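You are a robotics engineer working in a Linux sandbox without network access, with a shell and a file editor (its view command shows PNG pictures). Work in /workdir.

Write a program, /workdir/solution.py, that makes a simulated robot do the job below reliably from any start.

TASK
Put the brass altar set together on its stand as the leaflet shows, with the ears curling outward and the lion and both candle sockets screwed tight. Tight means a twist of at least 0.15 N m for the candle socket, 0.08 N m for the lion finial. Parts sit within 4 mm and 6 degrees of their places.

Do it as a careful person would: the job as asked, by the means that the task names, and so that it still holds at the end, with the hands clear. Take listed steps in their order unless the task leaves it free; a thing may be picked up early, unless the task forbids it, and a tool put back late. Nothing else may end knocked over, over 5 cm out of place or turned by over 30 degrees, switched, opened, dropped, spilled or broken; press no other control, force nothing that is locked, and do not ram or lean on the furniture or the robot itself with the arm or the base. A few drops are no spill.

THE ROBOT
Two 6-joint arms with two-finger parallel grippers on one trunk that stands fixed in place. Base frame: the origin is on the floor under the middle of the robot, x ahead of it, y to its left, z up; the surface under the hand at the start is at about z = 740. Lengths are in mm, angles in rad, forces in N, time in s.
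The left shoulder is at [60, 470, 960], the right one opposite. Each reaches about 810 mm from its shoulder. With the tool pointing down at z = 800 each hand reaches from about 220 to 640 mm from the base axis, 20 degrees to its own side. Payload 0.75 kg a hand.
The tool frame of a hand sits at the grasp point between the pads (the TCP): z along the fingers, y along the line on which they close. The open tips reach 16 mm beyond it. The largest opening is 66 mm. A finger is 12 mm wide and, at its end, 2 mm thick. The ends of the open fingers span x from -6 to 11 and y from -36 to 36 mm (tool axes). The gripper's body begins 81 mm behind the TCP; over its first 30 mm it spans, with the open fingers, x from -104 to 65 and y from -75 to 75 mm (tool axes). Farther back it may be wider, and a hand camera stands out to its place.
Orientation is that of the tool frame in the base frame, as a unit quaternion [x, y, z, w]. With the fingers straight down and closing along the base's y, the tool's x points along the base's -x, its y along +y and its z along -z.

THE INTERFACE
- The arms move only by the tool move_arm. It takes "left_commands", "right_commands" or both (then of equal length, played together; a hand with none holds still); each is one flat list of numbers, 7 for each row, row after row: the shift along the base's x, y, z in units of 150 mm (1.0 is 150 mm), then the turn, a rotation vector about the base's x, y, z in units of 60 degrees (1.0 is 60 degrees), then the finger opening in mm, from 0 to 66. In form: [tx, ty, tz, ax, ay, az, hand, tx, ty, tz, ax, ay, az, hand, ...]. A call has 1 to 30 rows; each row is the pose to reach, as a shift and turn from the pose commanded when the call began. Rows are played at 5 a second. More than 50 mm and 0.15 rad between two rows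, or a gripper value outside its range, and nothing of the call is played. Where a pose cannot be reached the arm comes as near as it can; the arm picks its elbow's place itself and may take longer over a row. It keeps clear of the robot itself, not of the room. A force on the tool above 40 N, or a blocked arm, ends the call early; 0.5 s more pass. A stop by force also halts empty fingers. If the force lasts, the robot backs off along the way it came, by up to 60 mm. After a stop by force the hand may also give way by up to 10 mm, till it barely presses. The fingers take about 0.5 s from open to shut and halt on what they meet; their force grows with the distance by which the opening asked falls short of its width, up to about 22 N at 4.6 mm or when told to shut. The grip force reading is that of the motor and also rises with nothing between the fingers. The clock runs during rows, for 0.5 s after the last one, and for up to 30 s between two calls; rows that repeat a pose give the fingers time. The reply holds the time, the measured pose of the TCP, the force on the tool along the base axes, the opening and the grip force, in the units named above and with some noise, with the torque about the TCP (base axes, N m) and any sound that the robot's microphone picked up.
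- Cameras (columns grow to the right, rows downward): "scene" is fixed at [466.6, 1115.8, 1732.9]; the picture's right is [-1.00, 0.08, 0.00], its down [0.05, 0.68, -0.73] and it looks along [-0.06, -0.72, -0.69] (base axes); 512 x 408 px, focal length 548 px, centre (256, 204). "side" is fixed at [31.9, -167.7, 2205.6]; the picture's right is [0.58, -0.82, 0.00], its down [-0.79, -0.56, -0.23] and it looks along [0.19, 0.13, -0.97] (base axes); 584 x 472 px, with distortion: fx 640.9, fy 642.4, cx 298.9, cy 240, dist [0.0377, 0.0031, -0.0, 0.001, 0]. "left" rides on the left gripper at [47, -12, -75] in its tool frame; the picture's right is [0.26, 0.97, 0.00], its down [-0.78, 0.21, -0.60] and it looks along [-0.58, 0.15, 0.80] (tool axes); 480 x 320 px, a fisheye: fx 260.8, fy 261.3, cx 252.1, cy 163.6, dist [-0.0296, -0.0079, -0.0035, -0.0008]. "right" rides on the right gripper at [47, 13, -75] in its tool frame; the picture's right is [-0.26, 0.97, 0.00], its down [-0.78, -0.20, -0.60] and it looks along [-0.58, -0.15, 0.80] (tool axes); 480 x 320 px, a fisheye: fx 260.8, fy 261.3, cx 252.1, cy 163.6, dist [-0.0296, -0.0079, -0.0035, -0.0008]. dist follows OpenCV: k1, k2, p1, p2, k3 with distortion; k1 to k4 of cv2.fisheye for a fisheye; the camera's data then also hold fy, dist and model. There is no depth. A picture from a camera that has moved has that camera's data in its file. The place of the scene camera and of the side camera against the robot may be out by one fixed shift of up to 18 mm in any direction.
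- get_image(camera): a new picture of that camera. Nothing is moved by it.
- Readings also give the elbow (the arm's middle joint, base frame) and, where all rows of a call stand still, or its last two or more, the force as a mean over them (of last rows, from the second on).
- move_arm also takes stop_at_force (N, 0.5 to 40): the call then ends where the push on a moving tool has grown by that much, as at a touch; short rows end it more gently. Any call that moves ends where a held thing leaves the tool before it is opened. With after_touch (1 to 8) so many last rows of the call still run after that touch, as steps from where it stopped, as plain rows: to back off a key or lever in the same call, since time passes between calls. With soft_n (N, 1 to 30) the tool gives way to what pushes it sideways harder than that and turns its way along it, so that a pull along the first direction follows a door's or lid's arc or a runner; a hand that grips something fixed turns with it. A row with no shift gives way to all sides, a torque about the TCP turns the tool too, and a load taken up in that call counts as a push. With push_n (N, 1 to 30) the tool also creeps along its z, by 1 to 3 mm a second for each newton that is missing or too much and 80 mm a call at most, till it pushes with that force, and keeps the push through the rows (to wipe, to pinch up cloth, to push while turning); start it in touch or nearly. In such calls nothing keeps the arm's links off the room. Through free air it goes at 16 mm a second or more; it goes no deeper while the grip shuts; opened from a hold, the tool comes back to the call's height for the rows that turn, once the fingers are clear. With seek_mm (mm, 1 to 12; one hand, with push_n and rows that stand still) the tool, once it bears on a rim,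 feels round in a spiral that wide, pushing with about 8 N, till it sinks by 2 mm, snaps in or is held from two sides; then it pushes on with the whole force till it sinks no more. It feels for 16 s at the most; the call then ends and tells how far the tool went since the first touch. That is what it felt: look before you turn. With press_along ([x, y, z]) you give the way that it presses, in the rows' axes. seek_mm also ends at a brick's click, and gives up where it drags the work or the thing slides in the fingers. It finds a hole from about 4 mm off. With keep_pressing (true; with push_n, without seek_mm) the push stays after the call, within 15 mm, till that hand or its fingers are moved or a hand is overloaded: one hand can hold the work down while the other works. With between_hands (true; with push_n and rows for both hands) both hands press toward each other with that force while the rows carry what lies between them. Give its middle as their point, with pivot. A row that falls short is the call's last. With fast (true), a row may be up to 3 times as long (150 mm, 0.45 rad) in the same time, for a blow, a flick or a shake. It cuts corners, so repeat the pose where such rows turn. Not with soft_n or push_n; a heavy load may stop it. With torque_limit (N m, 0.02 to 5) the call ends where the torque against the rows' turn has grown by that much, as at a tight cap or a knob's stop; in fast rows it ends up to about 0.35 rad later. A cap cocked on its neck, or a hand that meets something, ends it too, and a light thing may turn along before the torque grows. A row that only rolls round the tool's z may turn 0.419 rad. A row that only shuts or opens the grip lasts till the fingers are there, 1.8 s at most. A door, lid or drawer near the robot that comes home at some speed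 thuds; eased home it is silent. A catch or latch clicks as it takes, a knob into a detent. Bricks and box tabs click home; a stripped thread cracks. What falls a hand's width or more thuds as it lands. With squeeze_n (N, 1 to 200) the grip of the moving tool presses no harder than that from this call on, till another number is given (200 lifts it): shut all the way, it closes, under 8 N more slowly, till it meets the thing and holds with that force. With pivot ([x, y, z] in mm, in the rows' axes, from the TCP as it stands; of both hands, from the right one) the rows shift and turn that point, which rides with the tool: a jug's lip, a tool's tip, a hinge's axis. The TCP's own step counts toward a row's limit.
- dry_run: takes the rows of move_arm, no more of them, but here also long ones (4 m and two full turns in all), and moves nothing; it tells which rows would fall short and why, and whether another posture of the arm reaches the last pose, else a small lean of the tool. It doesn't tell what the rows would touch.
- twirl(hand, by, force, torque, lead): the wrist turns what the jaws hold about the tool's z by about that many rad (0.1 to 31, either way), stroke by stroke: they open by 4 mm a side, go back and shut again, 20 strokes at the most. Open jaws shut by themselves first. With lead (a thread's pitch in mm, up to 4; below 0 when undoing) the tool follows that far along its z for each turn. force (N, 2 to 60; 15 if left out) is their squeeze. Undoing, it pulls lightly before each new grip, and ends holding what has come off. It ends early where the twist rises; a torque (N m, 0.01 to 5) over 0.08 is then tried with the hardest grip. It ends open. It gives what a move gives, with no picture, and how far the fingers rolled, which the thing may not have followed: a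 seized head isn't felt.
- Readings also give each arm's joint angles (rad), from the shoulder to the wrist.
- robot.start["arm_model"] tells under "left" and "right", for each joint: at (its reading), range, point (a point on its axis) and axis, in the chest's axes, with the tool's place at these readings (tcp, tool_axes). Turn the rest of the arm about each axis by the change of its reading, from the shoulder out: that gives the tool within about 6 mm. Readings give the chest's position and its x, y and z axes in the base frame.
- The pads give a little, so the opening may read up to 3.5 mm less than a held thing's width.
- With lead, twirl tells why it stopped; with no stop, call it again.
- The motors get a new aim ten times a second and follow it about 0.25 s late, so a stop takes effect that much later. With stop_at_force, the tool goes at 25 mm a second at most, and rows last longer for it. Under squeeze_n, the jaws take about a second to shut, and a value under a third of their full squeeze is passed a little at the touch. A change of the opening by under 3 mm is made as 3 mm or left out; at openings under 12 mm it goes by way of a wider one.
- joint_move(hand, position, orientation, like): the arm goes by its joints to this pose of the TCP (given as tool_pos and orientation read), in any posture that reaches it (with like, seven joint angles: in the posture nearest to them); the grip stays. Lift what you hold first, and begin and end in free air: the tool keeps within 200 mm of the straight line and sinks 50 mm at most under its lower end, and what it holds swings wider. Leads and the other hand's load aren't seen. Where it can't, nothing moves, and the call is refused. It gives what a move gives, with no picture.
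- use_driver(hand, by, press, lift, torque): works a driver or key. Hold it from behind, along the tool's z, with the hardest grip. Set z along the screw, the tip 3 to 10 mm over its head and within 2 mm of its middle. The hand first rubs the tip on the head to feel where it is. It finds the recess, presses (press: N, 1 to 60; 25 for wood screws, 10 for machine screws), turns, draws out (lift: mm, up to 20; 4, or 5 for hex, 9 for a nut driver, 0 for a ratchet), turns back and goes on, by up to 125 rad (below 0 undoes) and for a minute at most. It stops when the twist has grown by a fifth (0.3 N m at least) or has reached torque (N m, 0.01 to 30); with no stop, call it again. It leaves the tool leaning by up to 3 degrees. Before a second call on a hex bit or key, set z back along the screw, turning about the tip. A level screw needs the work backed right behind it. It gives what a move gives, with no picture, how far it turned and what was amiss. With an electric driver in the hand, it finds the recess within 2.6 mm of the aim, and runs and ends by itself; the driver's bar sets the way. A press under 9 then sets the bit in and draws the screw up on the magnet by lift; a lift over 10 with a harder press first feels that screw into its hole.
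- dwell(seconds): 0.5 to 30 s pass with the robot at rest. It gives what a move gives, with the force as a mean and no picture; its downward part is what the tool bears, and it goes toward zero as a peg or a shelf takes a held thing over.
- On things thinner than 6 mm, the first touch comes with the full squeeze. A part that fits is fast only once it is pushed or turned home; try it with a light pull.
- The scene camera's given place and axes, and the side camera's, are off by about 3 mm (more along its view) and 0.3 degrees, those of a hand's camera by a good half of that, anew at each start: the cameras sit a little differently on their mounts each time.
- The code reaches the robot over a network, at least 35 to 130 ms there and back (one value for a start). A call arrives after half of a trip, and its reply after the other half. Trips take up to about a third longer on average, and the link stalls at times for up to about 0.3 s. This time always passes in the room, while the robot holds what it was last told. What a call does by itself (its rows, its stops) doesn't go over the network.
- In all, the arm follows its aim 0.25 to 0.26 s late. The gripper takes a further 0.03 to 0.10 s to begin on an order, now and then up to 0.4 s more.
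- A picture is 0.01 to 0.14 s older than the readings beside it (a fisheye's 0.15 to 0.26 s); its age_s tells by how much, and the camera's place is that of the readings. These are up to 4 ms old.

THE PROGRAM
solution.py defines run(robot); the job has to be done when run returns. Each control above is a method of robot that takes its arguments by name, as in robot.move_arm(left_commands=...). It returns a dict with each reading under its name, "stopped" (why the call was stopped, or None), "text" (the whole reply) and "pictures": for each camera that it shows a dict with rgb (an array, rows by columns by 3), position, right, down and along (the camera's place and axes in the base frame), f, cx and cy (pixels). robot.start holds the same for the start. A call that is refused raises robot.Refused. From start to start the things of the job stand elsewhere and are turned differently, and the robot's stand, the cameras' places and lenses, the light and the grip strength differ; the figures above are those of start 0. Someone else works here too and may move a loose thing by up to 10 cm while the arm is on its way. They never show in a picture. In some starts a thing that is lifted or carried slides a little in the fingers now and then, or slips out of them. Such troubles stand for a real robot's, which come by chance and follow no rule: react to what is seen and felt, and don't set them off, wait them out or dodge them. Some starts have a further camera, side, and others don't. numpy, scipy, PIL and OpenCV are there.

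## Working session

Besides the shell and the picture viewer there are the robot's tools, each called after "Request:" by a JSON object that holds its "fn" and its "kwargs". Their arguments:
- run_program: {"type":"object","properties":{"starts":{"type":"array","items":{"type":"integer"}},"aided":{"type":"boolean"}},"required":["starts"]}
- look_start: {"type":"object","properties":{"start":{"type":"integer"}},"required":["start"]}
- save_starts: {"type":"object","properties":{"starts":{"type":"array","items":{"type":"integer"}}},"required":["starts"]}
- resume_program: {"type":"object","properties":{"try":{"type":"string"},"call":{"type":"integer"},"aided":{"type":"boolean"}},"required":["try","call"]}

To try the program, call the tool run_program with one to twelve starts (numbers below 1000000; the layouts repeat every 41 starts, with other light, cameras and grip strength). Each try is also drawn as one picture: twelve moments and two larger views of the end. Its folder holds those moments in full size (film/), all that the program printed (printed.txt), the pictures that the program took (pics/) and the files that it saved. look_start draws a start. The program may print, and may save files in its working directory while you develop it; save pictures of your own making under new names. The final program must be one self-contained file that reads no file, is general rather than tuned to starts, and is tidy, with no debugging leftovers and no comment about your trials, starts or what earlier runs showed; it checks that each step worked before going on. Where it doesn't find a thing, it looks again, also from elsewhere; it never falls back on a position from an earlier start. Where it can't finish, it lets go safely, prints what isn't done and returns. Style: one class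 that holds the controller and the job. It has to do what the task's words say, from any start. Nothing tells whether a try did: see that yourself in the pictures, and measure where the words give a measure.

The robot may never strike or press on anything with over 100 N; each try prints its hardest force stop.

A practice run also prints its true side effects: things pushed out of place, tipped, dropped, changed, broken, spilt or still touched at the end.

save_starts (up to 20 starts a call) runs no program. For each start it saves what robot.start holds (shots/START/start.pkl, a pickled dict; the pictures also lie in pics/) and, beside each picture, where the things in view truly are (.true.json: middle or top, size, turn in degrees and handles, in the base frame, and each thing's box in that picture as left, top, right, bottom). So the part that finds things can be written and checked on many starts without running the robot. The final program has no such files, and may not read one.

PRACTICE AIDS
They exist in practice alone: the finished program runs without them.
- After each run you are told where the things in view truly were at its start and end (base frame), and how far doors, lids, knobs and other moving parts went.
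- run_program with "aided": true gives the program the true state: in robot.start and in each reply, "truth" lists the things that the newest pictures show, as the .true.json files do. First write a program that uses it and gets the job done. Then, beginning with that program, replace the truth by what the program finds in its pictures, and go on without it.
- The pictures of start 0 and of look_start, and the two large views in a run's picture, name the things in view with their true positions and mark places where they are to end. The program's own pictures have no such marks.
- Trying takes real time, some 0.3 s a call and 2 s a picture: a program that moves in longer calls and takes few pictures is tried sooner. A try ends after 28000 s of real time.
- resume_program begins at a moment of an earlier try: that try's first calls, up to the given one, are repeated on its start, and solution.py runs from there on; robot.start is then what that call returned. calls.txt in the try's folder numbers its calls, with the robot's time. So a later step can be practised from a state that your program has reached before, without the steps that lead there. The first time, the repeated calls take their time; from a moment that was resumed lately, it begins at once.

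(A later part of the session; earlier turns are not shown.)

```bash
cd /workdir; ls; wc -l src/*; ls runs | tail -20
```

```text
build
build.py
dev
old
pics
runs
shots
snap
solution.py
src
start0
v
   244 src/a_geom.py
   162 src/b_see.py
   141 src/c_arm.py
   169 src/d_parts.py
   540 src/e_job.py
   371 src/f_plan.py
   586 src/g_work.py
  2213 total
026_start34
026_start35
026_start36
026_start37
026_start38
026_start39
026_start40
026_start8
027_start37
028_start37
029_start0
029_start14
029_start2
029_start20
029_start22
029_start24
029_start27
029_start3
029_start30
029_start8
```

View /workdir/v/a.png

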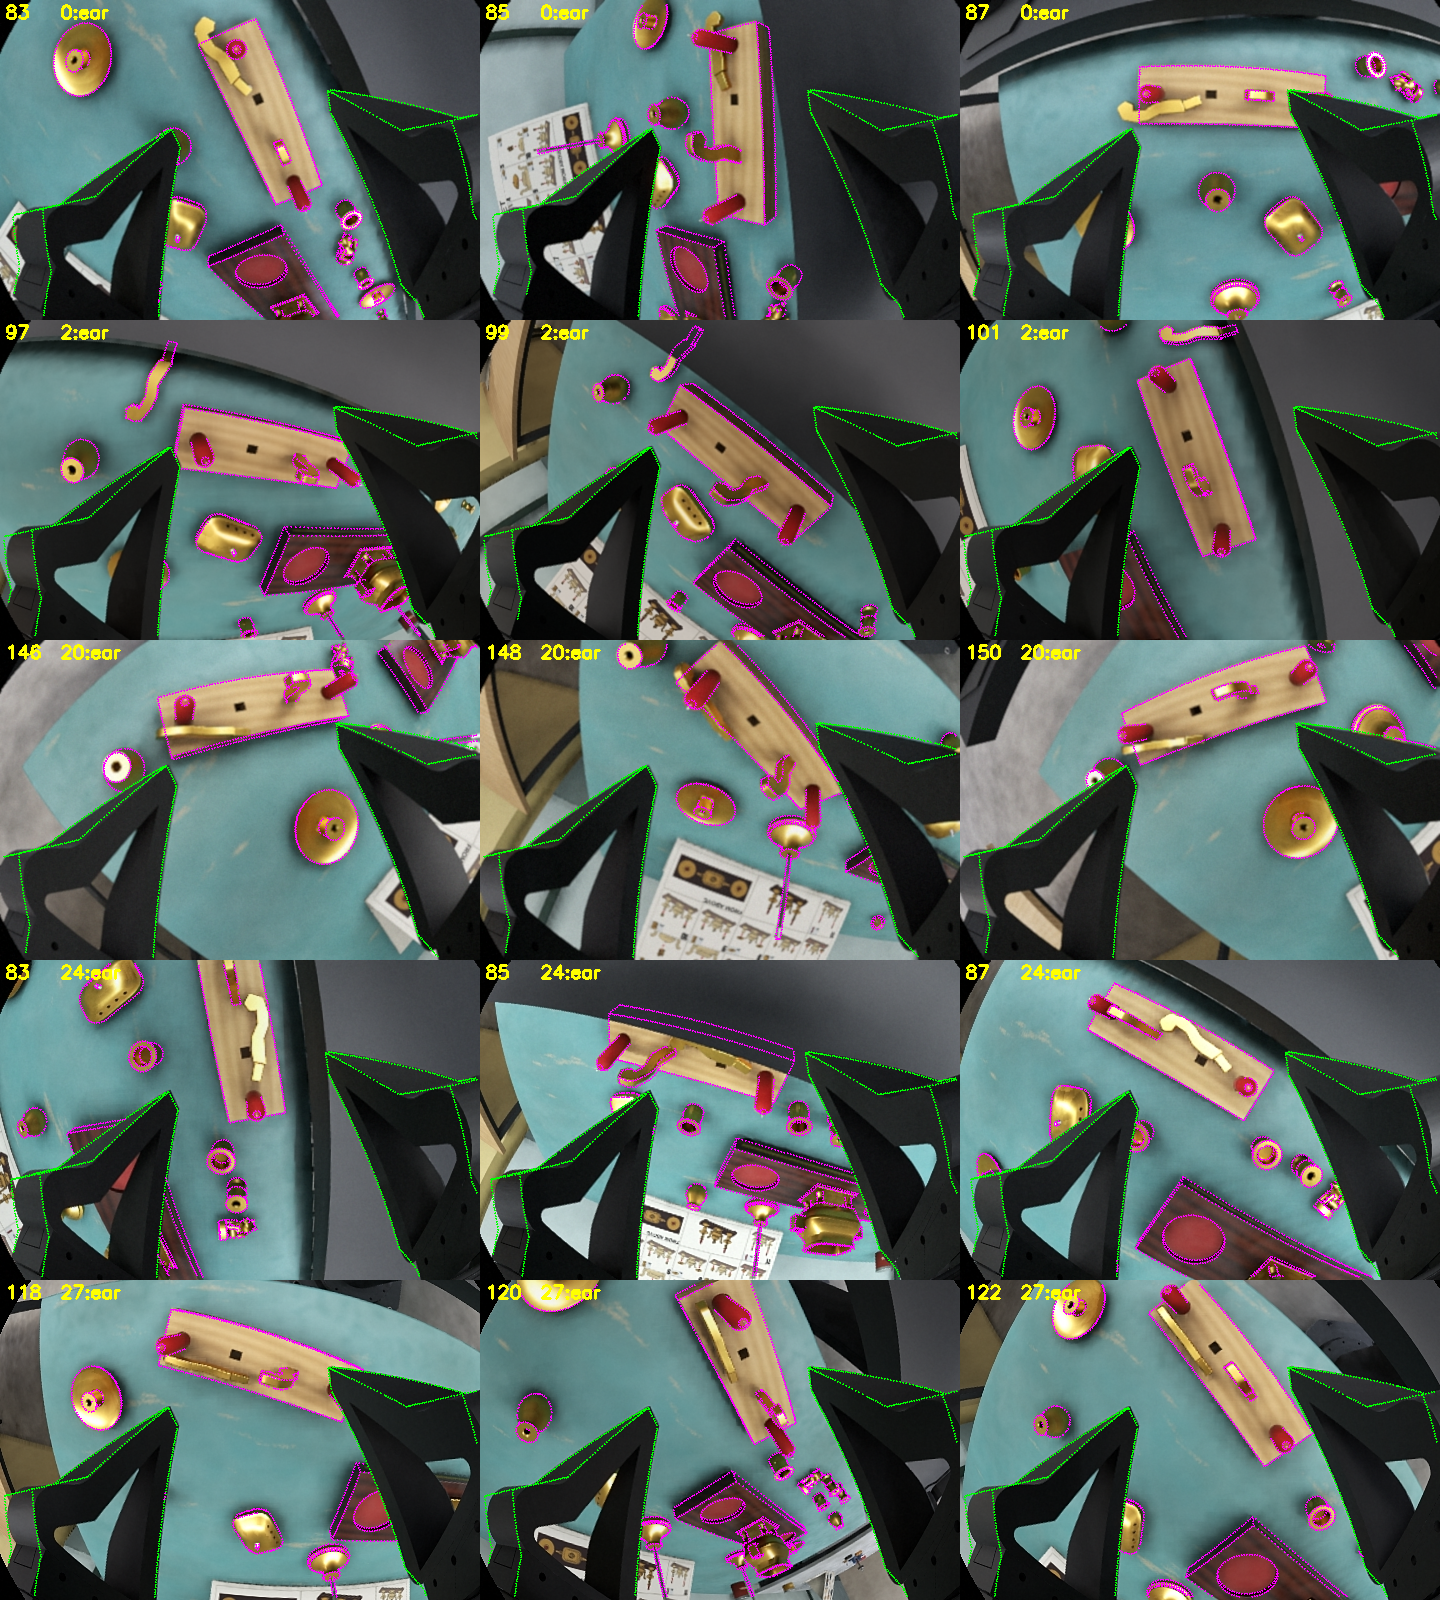

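```bash
cd /workdir; cat build.py; cat src/a_geom.py src/b_see.py
```

```text
"""build.py [final]: concatenates src into build/prog.py and solution.py (with the dev wrapper unless 'final')."""
import glob, re, sys, os
parts=[re.sub(r'^from [a-z]_\w+ import \*\n','',open(f).read(),flags=re.M).strip('\n') for f in sorted(glob.glob('/workdir/src/[a-z]_*.py'))]
text=parts[0]
for p in parts[1:]:
    text+=('\n\n' if p.startswith('    ') else '\n\n\n')+p
text+='\n'
os.makedirs('/workdir/build',exist_ok=True)
open('/workdir/build/prog.py','w').write(text)
if 'final' in sys.argv:
    text=''.join(l for l in text.splitlines(True) if not l.rstrip().endswith('# dev'))
    open('/workdir/solution.py','w').write(text)
else:
    extra=open('/workdir/dev/wrap.py').read()
    for a in sys.argv[1:]: extra+='\n'+(open(a).read() if os.path.exists(a) else a)+'\n'
    open('/workdir/solution.py','w').write(text+'\n\n'+extra)
print(len(text.splitlines()),'lines')
"""Puts the brass altar set together on its stand.

The hand cameras find the parts by their outlines. Every picture also goes into one Kalman filter that holds the
parts' poses and the errors of both arms, so that a held part can be brought to its seat within a millimetre.
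Lengths are in mm and angles in rad. A twist is three turns followed by three shifts.
"""
import contextlib
import itertools
from types import SimpleNamespace as Rec

import cv2
import numpy as np
from scipy import ndimage
from scipy.linalg import block_diag
from scipy.spatial.distance import cdist
from scipy.spatial.transform import Rotation

DEG = np.pi / 180
UP = np.array([0.0, 0.0, 1.0])
TABLE_Z = 740.0
HANDS = ("left", "right")


# ---------------------------------------------------------------- poses and cameras

def length(v):
    return np.linalg.norm(v, axis=-1)


def unit(v):
    return v / (length(v)[..., None] + 1e-12)


def cross(a, b):
    return np.stack([a[..., 1] * b[..., 2] - a[..., 2] * b[..., 1], a[..., 2] * b[..., 0] - a[..., 0] * b[..., 2],
                     a[..., 0] * b[..., 1] - a[..., 1] * b[..., 0]], -1)


def pose(shift=(0, 0, 0), turn=(0, 0, 0)):
    """4 x 4 poses from shifts and rotation vectors."""
    shift, turn = np.broadcast_arrays(np.asarray(shift, float), np.asarray(turn, float))
    T = np.zeros(shift.shape[:-1] + (4, 4))
    T[..., :3, :3] = Rotation.from_rotvec(np.array(turn).reshape(-1, 3)).as_matrix().reshape(shift.shape + (3,))
    T[..., :3, 3], T[..., 3, 3] = shift, 1
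    return T


def at(x=0.0, y=0.0, z=0.0, yaw=0.0):
    x, y, z, yaw = np.broadcast_arrays(x, y, z, yaw)
    return pose(np.stack([x, y, z], -1), yaw[..., None] * UP)


def nudge(twist):
    return pose(twist[..., 3:], twist[..., :3])


def twist_of(T):
    turn = Rotation.from_matrix(T[..., :3, :3].reshape(-1, 3, 3)).as_rotvec()
    return np.concatenate([turn.reshape(T.shape[:-2] + (3,)), T[..., :3, 3]], -1)


def inverse(T):
    out = np.zeros(T.shape)
    out[..., :3, :3] = np.swapaxes(T[..., :3, :3], -1, -2)
    out[..., :3, 3] = -(out[..., :3, :3] @ T[..., :3, 3:])[..., 0]
    out[..., 3, 3] = 1
    return out


def carry(T, points):
    """Points moved by a pose, or the same points moved by each of many poses."""
    shift = T[:3, 3] if T.ndim == 2 else T[..., None, :3, 3]
    return np.asarray(points, float) @ np.swapaxes(T[..., :3, :3], -1, -2) + shift


def about(frame, move):
    """A move that is given in a frame, as a move in the frame's parent."""
    return frame @ move @ inverse(frame)


def between(A, B, share):
    """Poses on the straight way from A to B."""
    turn = twist_of(B @ inverse(A))[:3]
    share = np.asarray(share, float)[..., None]
    return pose(A[:3, 3] + share * (B[:3, 3] - A[:3, 3]), share * turn) @ pose(-A[:3, 3]) @ A


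def adjoint(T):
    """Takes a twist from the frame T to its parent frame."""
    A = np.zeros((6, 6))
    A[:3, :3] = A[3:, 3:] = T[:3, :3]
    A[3:, :3] = cross(T[:3, 3], T[:3, :3].T).T
    return A


def righted(T):
    """The pose after the smallest turn that sets its z upright."""
    axis = cross(T[:3, 2], UP)
    return about(pose(T[:3, 3]), pose(turn=unit(axis) * lean_of(T))) @ T


def lean_of(T):
    return np.arccos(np.clip(T[..., 2, 2], -1, 1))


def yaw_of(T):
    return np.arctan2(T[..., 1, 0], T[..., 0, 0])


def wrap(angle, period=2 * np.pi):
    return (angle + period / 2) % period - period / 2


def ramp(value, least, easy):
    """A cost that grows from 0 where a value is easy to 4 at its least, and is endless below that."""
    square = np.maximum((easy - value) / (easy - least), 0) ** 2
    return np.where(square > 1, np.inf, square + 3 * (square * square) ** 2)


def raised(T, height, back=0.0):
    """Poses moved up, and back along their own z."""
    return at(z=height) @ T @ at(z=-back)


def spread(turn, shift):
    """The sizes of a twist's six parts, from one or three turns in degrees and one or three shifts."""
    return np.r_[np.broadcast_to(turn, 3) * DEG, np.broadcast_to(shift, 3)]


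def project(cam, X):
    """Fisheye pixels of points in the camera's frame."""
    r = np.hypot(X[..., 0], X[..., 1]) + 1e-9
    t = np.minimum(np.arctan2(r, X[..., 2]), 1.45)
    s, k = t * t, cam.dist
    gain = t * (1 + s * (k[0] + s * (k[1] + s * (k[2] + s * k[3])))) / r
    return X[..., :2] * gain[..., None] * cam.f + cam.c


# ---------------------------------------------------------------- meshes

OTHER, BRASS, WOOD, RED, PINE, DARK, TEAL, STEEL = range(8)


def loft(rings, stuff, place=np.eye(4), capped=True):
    """A surface through rings of points that run anticlockwise about the way from the first to the last."""
    rings = np.array(rings, float)
    if capped:
        rings = np.concatenate([0 * rings[:1] + rings[0].mean(0), rings, 0 * rings[:1] + rings[-1].mean(0)])
    return carry(place, rings), np.broadcast_to(stuff, len(rings) - 1)


def circle(r, z, n=36):
    a = np.arange(n) * 2 * np.pi / n
    return np.c_[r * np.cos(a), r * np.sin(a), np.full(n, z)]


def oblong(a, b, z, corner=None):
    signs = [(1, 1), (-1, 1), (-1, -1), (1, -1)]
    if corner is None:
        return [(sx * a, sy * b, z) for sx, sy in signs]
    return [(sx * (a - corner) + corner * np.cos(t), sy * (b - corner) + corner * np.sin(t), z)
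            for i, (sx, sy) in enumerate(signs) for t in (i + np.linspace(0, 1, 6)) * np.pi / 2]


def turned(profile, stuff=BRASS, n=36, place=np.eye(4), capped=True):
    return loft([circle(r, z, n) for r, z in profile], stuff, place, capped)


def boxy(rings, stuff=BRASS, place=np.eye(4), capped=True):
    return loft([oblong(*ring) for ring in rings], stuff, place, capped)


def blob(centre, radii, lean=0.0):
    place = pose(centre, (0, lean * DEG, 0)) @ np.diag([*radii, 1])
    return turned([(np.sin(t), -np.cos(t)) for t in np.linspace(0, np.pi, 11)], n=16, place=place, capped=False)


def mesh(pieces):
    """Faces and edges of some lofts."""
    points, quads, edges, stuff = [], [], [], []
    for rings, bands in pieces:
        k, n = rings.shape[:2]
        v = sum(map(len, points)) + np.arange(k * n).reshape(k, n)
        f = sum(map(len, quads)) + np.arange((k - 1) * n).reshape(k - 1, n)
        w = np.roll(v, -1, 1)
        points.append(rings.reshape(-1, 3))
        quads.append(np.stack([v[:-1], w[:-1], w[1:], v[1:]], -1).reshape(-1, 4))
        edges.append(np.stack([v[1:-1], w[1:-1], f[:-1], f[1:]], -1).reshape(-1, 4))
        edges.append(np.stack([v[:-1], v[1:], np.roll(f, 1, 1), f], -1).reshape(-1, 4))
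        stuff.append(np.repeat(bands, n))
    V, Q, E = np.concatenate(points), np.concatenate(quads), np.concatenate(edges)
    N = unit(cross(V[Q[:, 2]] - V[Q[:, 0]], V[Q[:, 3]] - V[Q[:, 1]]))
    E = E[length(V[E[:, 0]] - V[E[:, 1]]) > 1e-6]
    middle = (V.min(0) + V.max(0)) / 2
    return Rec(V=V, Q=Q, E=E, N=N, offset=(N * V[Q].mean(1)).sum(1), stuff=np.concatenate(stuff),
               crease=(N[E[:, 2]] * N[E[:, 3]]).sum(1) < 0.6, middle=middle, radius=length(V - middle).max())


def first_hit(bodies, dirs):
    """Distance and stuff of what rays from the camera meet first. Bodies are (mesh, pose in the camera's frame)."""
    depth, stuff = np.full(len(dirs), np.inf), np.zeros(len(dirs), int)
    for m, T in bodies:
        middle = carry(T, m.middle)
        gap = middle @ middle - m.radius ** 2
        near = np.flatnonzero(dirs @ middle > np.sqrt(gap)) if gap > 0 else np.arange(len(dirs))
        if not len(near):
            continue
        eye = inverse(T)[:3, 3]
        height = m.offset - m.N @ eye
        front = np.flatnonzero(height < 0)
        corners = (m.V - eye)[m.Q[front]]
        walls = unit(cross(np.roll(corners, -1, 1), corners)).astype(np.float32)
        local = (dirs[near] @ T[:3, :3]).astype(np.float32)
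        inside = local @ walls[:, 0].T >= -1e-7
        inside &= local @ walls[:, 2].T >= -1e-7
        ray, face = np.nonzero(inside)
        keep = ((local[ray] * walls[face, 1]).sum(1) >= -1e-7) & ((local[ray] * walls[face, 3]).sum(1) >= -1e-7)
        ray, face = near[ray[keep]], front[face[keep]]
        t = height[face] / np.minimum((dirs[ray] @ T[:3, :3] * m.N[face]).sum(1), -1e-6)
        np.minimum.at(depth, ray, t)
        won = t <= depth[ray]
        stuff[ray[won]] = m.stuff[face[won]]
    return depth, stuff


def edge_points(m, T, step):
    """Points, about step radians apart, on the outline and creases of a mesh at the pose T in the camera's frame."""
    eye = inverse(T)[:3, 3]
    front = m.N @ eye > m.offset
    one, two = front[m.E[:, 2]], front[m.E[:, 3]]
    E = m.E[(one != two) | (m.crease & one)]
    a, along = m.V[E[:, 0]], m.V[E[:, 1]] - m.V[E[:, 0]]
    sight = a + along / 2 - eye
    span = length(cross(along, unit(sight))) / np.maximum(length(sight), 30) + 1e-9
    ends = np.cumsum(span)
    marks = np.arange(step / 2, span.sum(), step)
    i = np.minimum(np.searchsorted(ends, marks), len(ends) - 1)
    share = 1 - (ends[i] - marks) / span[i]
    E, x = E[i], a[i] + share[:, None] * along[i]
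    inner = np.where(front[E[:, 2]], E[:, 2], E[:, 3])
    outer = E[:, 2] + E[:, 3] - inner
    normal = unit(cross(along[i], x - eye))
    normal *= np.sign((normal * (x - m.V[m.Q[inner]].mean(1))).sum(1) + 1e-12)[:, None]
    return Rec(x=x, normal=normal, outline=~front[outer], inner=m.stuff[inner], outer=m.stuff[outer])
from a_geom import *


# ---------------------------------------------------------------- outlines in pictures

def stuff_maps(colour):
    """How much each pixel looks like each stuff, judged by its hue and brightness. Brass passes for pine, too."""
    def step(x):
        return 0.5 + 0.5 * np.tanh(x / 2)

    level, green, bright = np.log(colour + 12), colour[..., 1], colour.max(2)
    red, blue = level[..., 0] - level[..., 1], level[..., 2] - level[..., 1]
    table = (red < -0.12) & (blue > -0.15) & (green > 70)
    cast = np.median(blue[table]) if table.sum() > 2000 else 0.0
    sure = np.clip((bright - 15) / 35, 0.2, 1)  # the hue of a dark pixel is mostly grain
    red, blue = (red + 1.2 * cast) * sure, (blue - cast) * sure
    yellow = step((-blue - 0.19) / 0.04)
    pine = yellow * step((blue + 0.46) / 0.03) * step((red - 0.07) / 0.025) * step((205 - green) / 8)
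    plain = 1 - yellow
    shine = plain * step((green - 238) / 5)
    teal = plain * step((-red - 0.15) / 0.03) * step((bright - 45) / 5)
    crimson = plain * step((red - 0.56) / 0.05)
    dark = (plain - teal) * step((62 - bright) / 5) * step((0.12 - red) / 0.03)
    wood = np.maximum(plain - crimson - dark, 0) * step((red - 0.02) / 0.04) * step((190 - green) / 20)
    maps = {BRASS: yellow - pine + 0.7 * shine, WOOD: wood, RED: crimson, PINE: yellow, DARK: dark, TEAL: teal}
    return np.array([maps.get(stuff, 0 * red) * 255 for stuff in range(8)]).astype(np.uint8)


def read_camera(picture):
    """A hand camera's picture with its lens, its given pose, and what each pixel seems to show."""
    u, _, vt = np.linalg.svd(np.array([picture["right"], picture["down"], picture["along"]], float).T)
    given = pose(picture["position"])
    given[:3, :3] = u @ vt
    colour = cv2.GaussianBlur(np.asarray(picture["rgb"], np.float32), (0, 0), 0.6)
    black = cv2.morphologyEx((colour.max(2) < 5).astype(np.uint8), cv2.MORPH_OPEN, np.ones((5, 5)))
    return Rec(given=given, f=np.array([picture["f"], picture["fy"]], float), dist=picture["dist"], colour=colour,
               c=np.array([picture["cx"], picture["cy"]], float) - 0.5, stuff=stuff_maps(colour),
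               valid=255 * cv2.erode(1 - black, np.ones((7, 7)), borderValue=0))


def sample(image, uv):
    """Bilinear values of an image at an array of pixels."""
    flat = uv.reshape(-1, 2).astype(np.float32)
    count = len(flat)
    flat = np.resize(flat, (count // 1024 + 1, 1024, 2))
    out = cv2.remap(image, flat, None, cv2.INTER_LINEAR, borderMode=cv2.BORDER_REPLICATE)
    return out.reshape(-1, *image.shape[2:])[:count].reshape(uv.shape[:-1] + image.shape[2:])


def stuff_at(cam, stuff, uv):
    """How much the pixels look like the stuff that is named for each."""
    rows = cam.stuff.shape[1]
    spots = np.stack([uv[..., 0], np.clip(uv[..., 1], 0, rows - 1) + rows * np.asarray(stuff)], -1)
    return sample(cam.stuff.reshape(-1, cam.stuff.shape[2]), spots) / 255


def open_at(cam, uv):
    """Whether the pixels are in the picture and show something else than the dark robot."""
    return (sample(cam.valid, uv) == 255) & (stuff_at(cam, DARK, uv) < 0.5)


def some(rows, keep):
    return Rec(**{key: value[keep] for key, value in vars(rows).items()})


def visible_edges(cam, bodies, wanted, spacing=3.0):
    """The edge points of the wanted bodies that the camera should see, with the stuff on both of their sides."""
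    found = []
    for index in wanted:
        m, T = bodies[index]
        middle = carry(T, m.middle)
        far = length(middle)
        if far < m.radius or np.arccos(middle[2] / far) - np.arcsin(m.radius / far) < 1.05:
            e = edge_points(m, T, spacing / cam.f[0])
            e.body, e.X, e.M = np.full(len(e.x), index), carry(T, e.x), e.normal @ T[:3, :3].T
            found.append(vars(e))
    if not found:
        return None
    e = Rec(**{key: np.concatenate([f[key] for f in found]) for key in found[0]})
    e.uv = project(cam, e.X)
    e = some(e, (sample(cam.valid, e.uv) == 255) & (e.X[:, 2] > 5))
    e.size = length(e.X) / cam.f[0]
    depth, behind = first_hit(bodies, unit(e.X + e.M * (e.size * np.where(e.outline, 1.0, 0.2))[:, None]))
    e.outer = np.where(e.outline, behind, e.outer)
    e.step = project(cam, e.X + e.M * e.size[:, None]) - e.uv
    e.marked = (e.inner != e.outer) & (e.inner != STEEL)
    e = some(e, depth > length(e.X) - 1.0)
    return e if len(e.x) else None


def find_edges(cam, e, reach, lenient):
    """Looks across each edge point for the picture's edges: their offsets in pixels and how well they suit.
    An edge between other colours than were expected still counts by the lenient share."""
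    offsets = np.arange(-reach - 2.5, reach + 2.6, 0.5)
    line = e.uv[:, None] + offsets[:, None] * e.step[:, None]
    along = unit(e.step)[:, None, ::-1] * [-1, 1]
    colour = sum(sample(cam.colour, line + k * along) for k in (-1.2, 0, 1.2)) / 3
    own = stuff_at(cam, e.inner[:, None], line)
    change = length(colour[:, 6:-4] - colour[:, 4:-6])
    strength = change / (12 + 0.12 * colour[:, 5:-5].mean(2))
    within, beyond = np.maximum(own[:, :-10], own[:, 2:-8]), np.minimum(own[:, 10:], own[:, 8:-2])
    suits = np.where(e.marked[:, None], np.clip(within - beyond, lenient, 1), max(lenient, 0.4))
    dark = stuff_at(cam, DARK, line)
    suits = suits * np.where(((e.inner != DARK) & (e.outer != DARK))[:, None], 1 - 0.9 * dark[:, 10:], 1)
    score = suits * strength ** 2 / (strength ** 2 + 0.25) * (sample(cam.valid, line[:, 5:-5]) == 255)
    before, here, after = change[:, :-2], change[:, 1:-1], change[:, 2:]
    score = score[:, 1:-1] * ((here > before) & (here >= after))
    exact = offsets[6:-6] + 0.25 * (before - after) / np.minimum(before - 2 * here + after, -1e-3)
    best = np.argsort(-score, axis=1)[:, :4]
    e.scores = np.take_along_axis(score, best, 1)
    e.offsets = np.where(e.scores > 0, np.take_along_axis(exact, best, 1), 99.0)
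    return e


def match(e, moved, sigma):
    """For each edge point, moved by so many pixels, the offset to its edge in the picture and the trust in it."""
    odds = e.scores * np.exp(-0.5 * ((e.offsets - moved[:, None]) / sigma[:, None]) ** 2)
    total = odds.sum(1) + 1e-9
    return (odds * e.offsets).sum(1) / total, (odds * e.scores).sum(1) / (total + 0.12)


def support(cam, shape, T):
    """How well a picture bears out a mesh at a pose: the mean log odds, against chance, that it has its edges there."""
    e = visible_edges(cam, [(shape, inverse(cam.T) @ T)] + cam.bodies, [0], 2.0)
    if e is None:
        return 0.0
    find_edges(cam, e, 8, 0.3)
    near = (e.scores * np.exp(-0.5 * (e.offsets / 0.9) ** 2)).max(1)
    return np.log((near + 0.08) / (0.14 * e.scores.sum(1) + 0.08)).sum() / max(len(near), 30)


def contrast(cam, e, poses, gap):
    """For poses of a body in the camera's frame: the sum over its outline of its stuff inside less its stuff
    outside, and how many points of the outline are open to view."""
    inside, outside = (project(cam, carry(poses, e.x + e.normal * side)) for side in (-(min(gap, 3.0) + gap) / 2, gap))
    seen = open_at(cam, inside) & (sample(cam.valid, outside) == 255)
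    return ((stuff_at(cam, e.inner, inside) - stuff_at(cam, e.inner, outside)) * seen).sum(-1), seen.sum(-1)


def best_pose(cams, shape, T, frame, reach, rng, rounds=4, tries=250):
    """The pose of a mesh, within a reach of twists in a frame, whose outline suits the pictures best; its score."""
    score = 0.0
    for k in range(rounds):
        twists = rng.uniform(-1, 1, (tries, 6)) * reach * 0.45 ** k
        twists[0] = 0
        poses = about(frame, nudge(twists)) @ T
        lever = length(carry(T, shape.middle) - frame[:3, 3]) + shape.radius / 2
        coarse = (reach[:3].max() * lever + reach[3:].max()) * 0.45 ** k / 6
        total, seen, count = 0.0, 0.0, 0
        for cam in cams:
            back = inverse(cam.T)
            e = visible_edges(cam, [(shape, back @ T)] + cam.bodies, [0], 4.0)
            if e is not None and e.marked.sum() > 5:
                e = some(e, np.flatnonzero(e.marked)[::e.marked.sum() // 70 + 1])
                gain, points = contrast(cam, e, back @ poses, max(coarse, 1.5 * np.median(e.size)))
                total, seen, count = total + gain, seen + points, count + len(e.x)
        if not count:
            return T, 0.0
        scores = total / np.maximum(seen, 0.7 * np.max(seen) + 10)
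        T, score = poses[scores.argmax()], scores.max()
        frame = about(frame, nudge(twists[scores.argmax()])) @ frame
    return T, score
```

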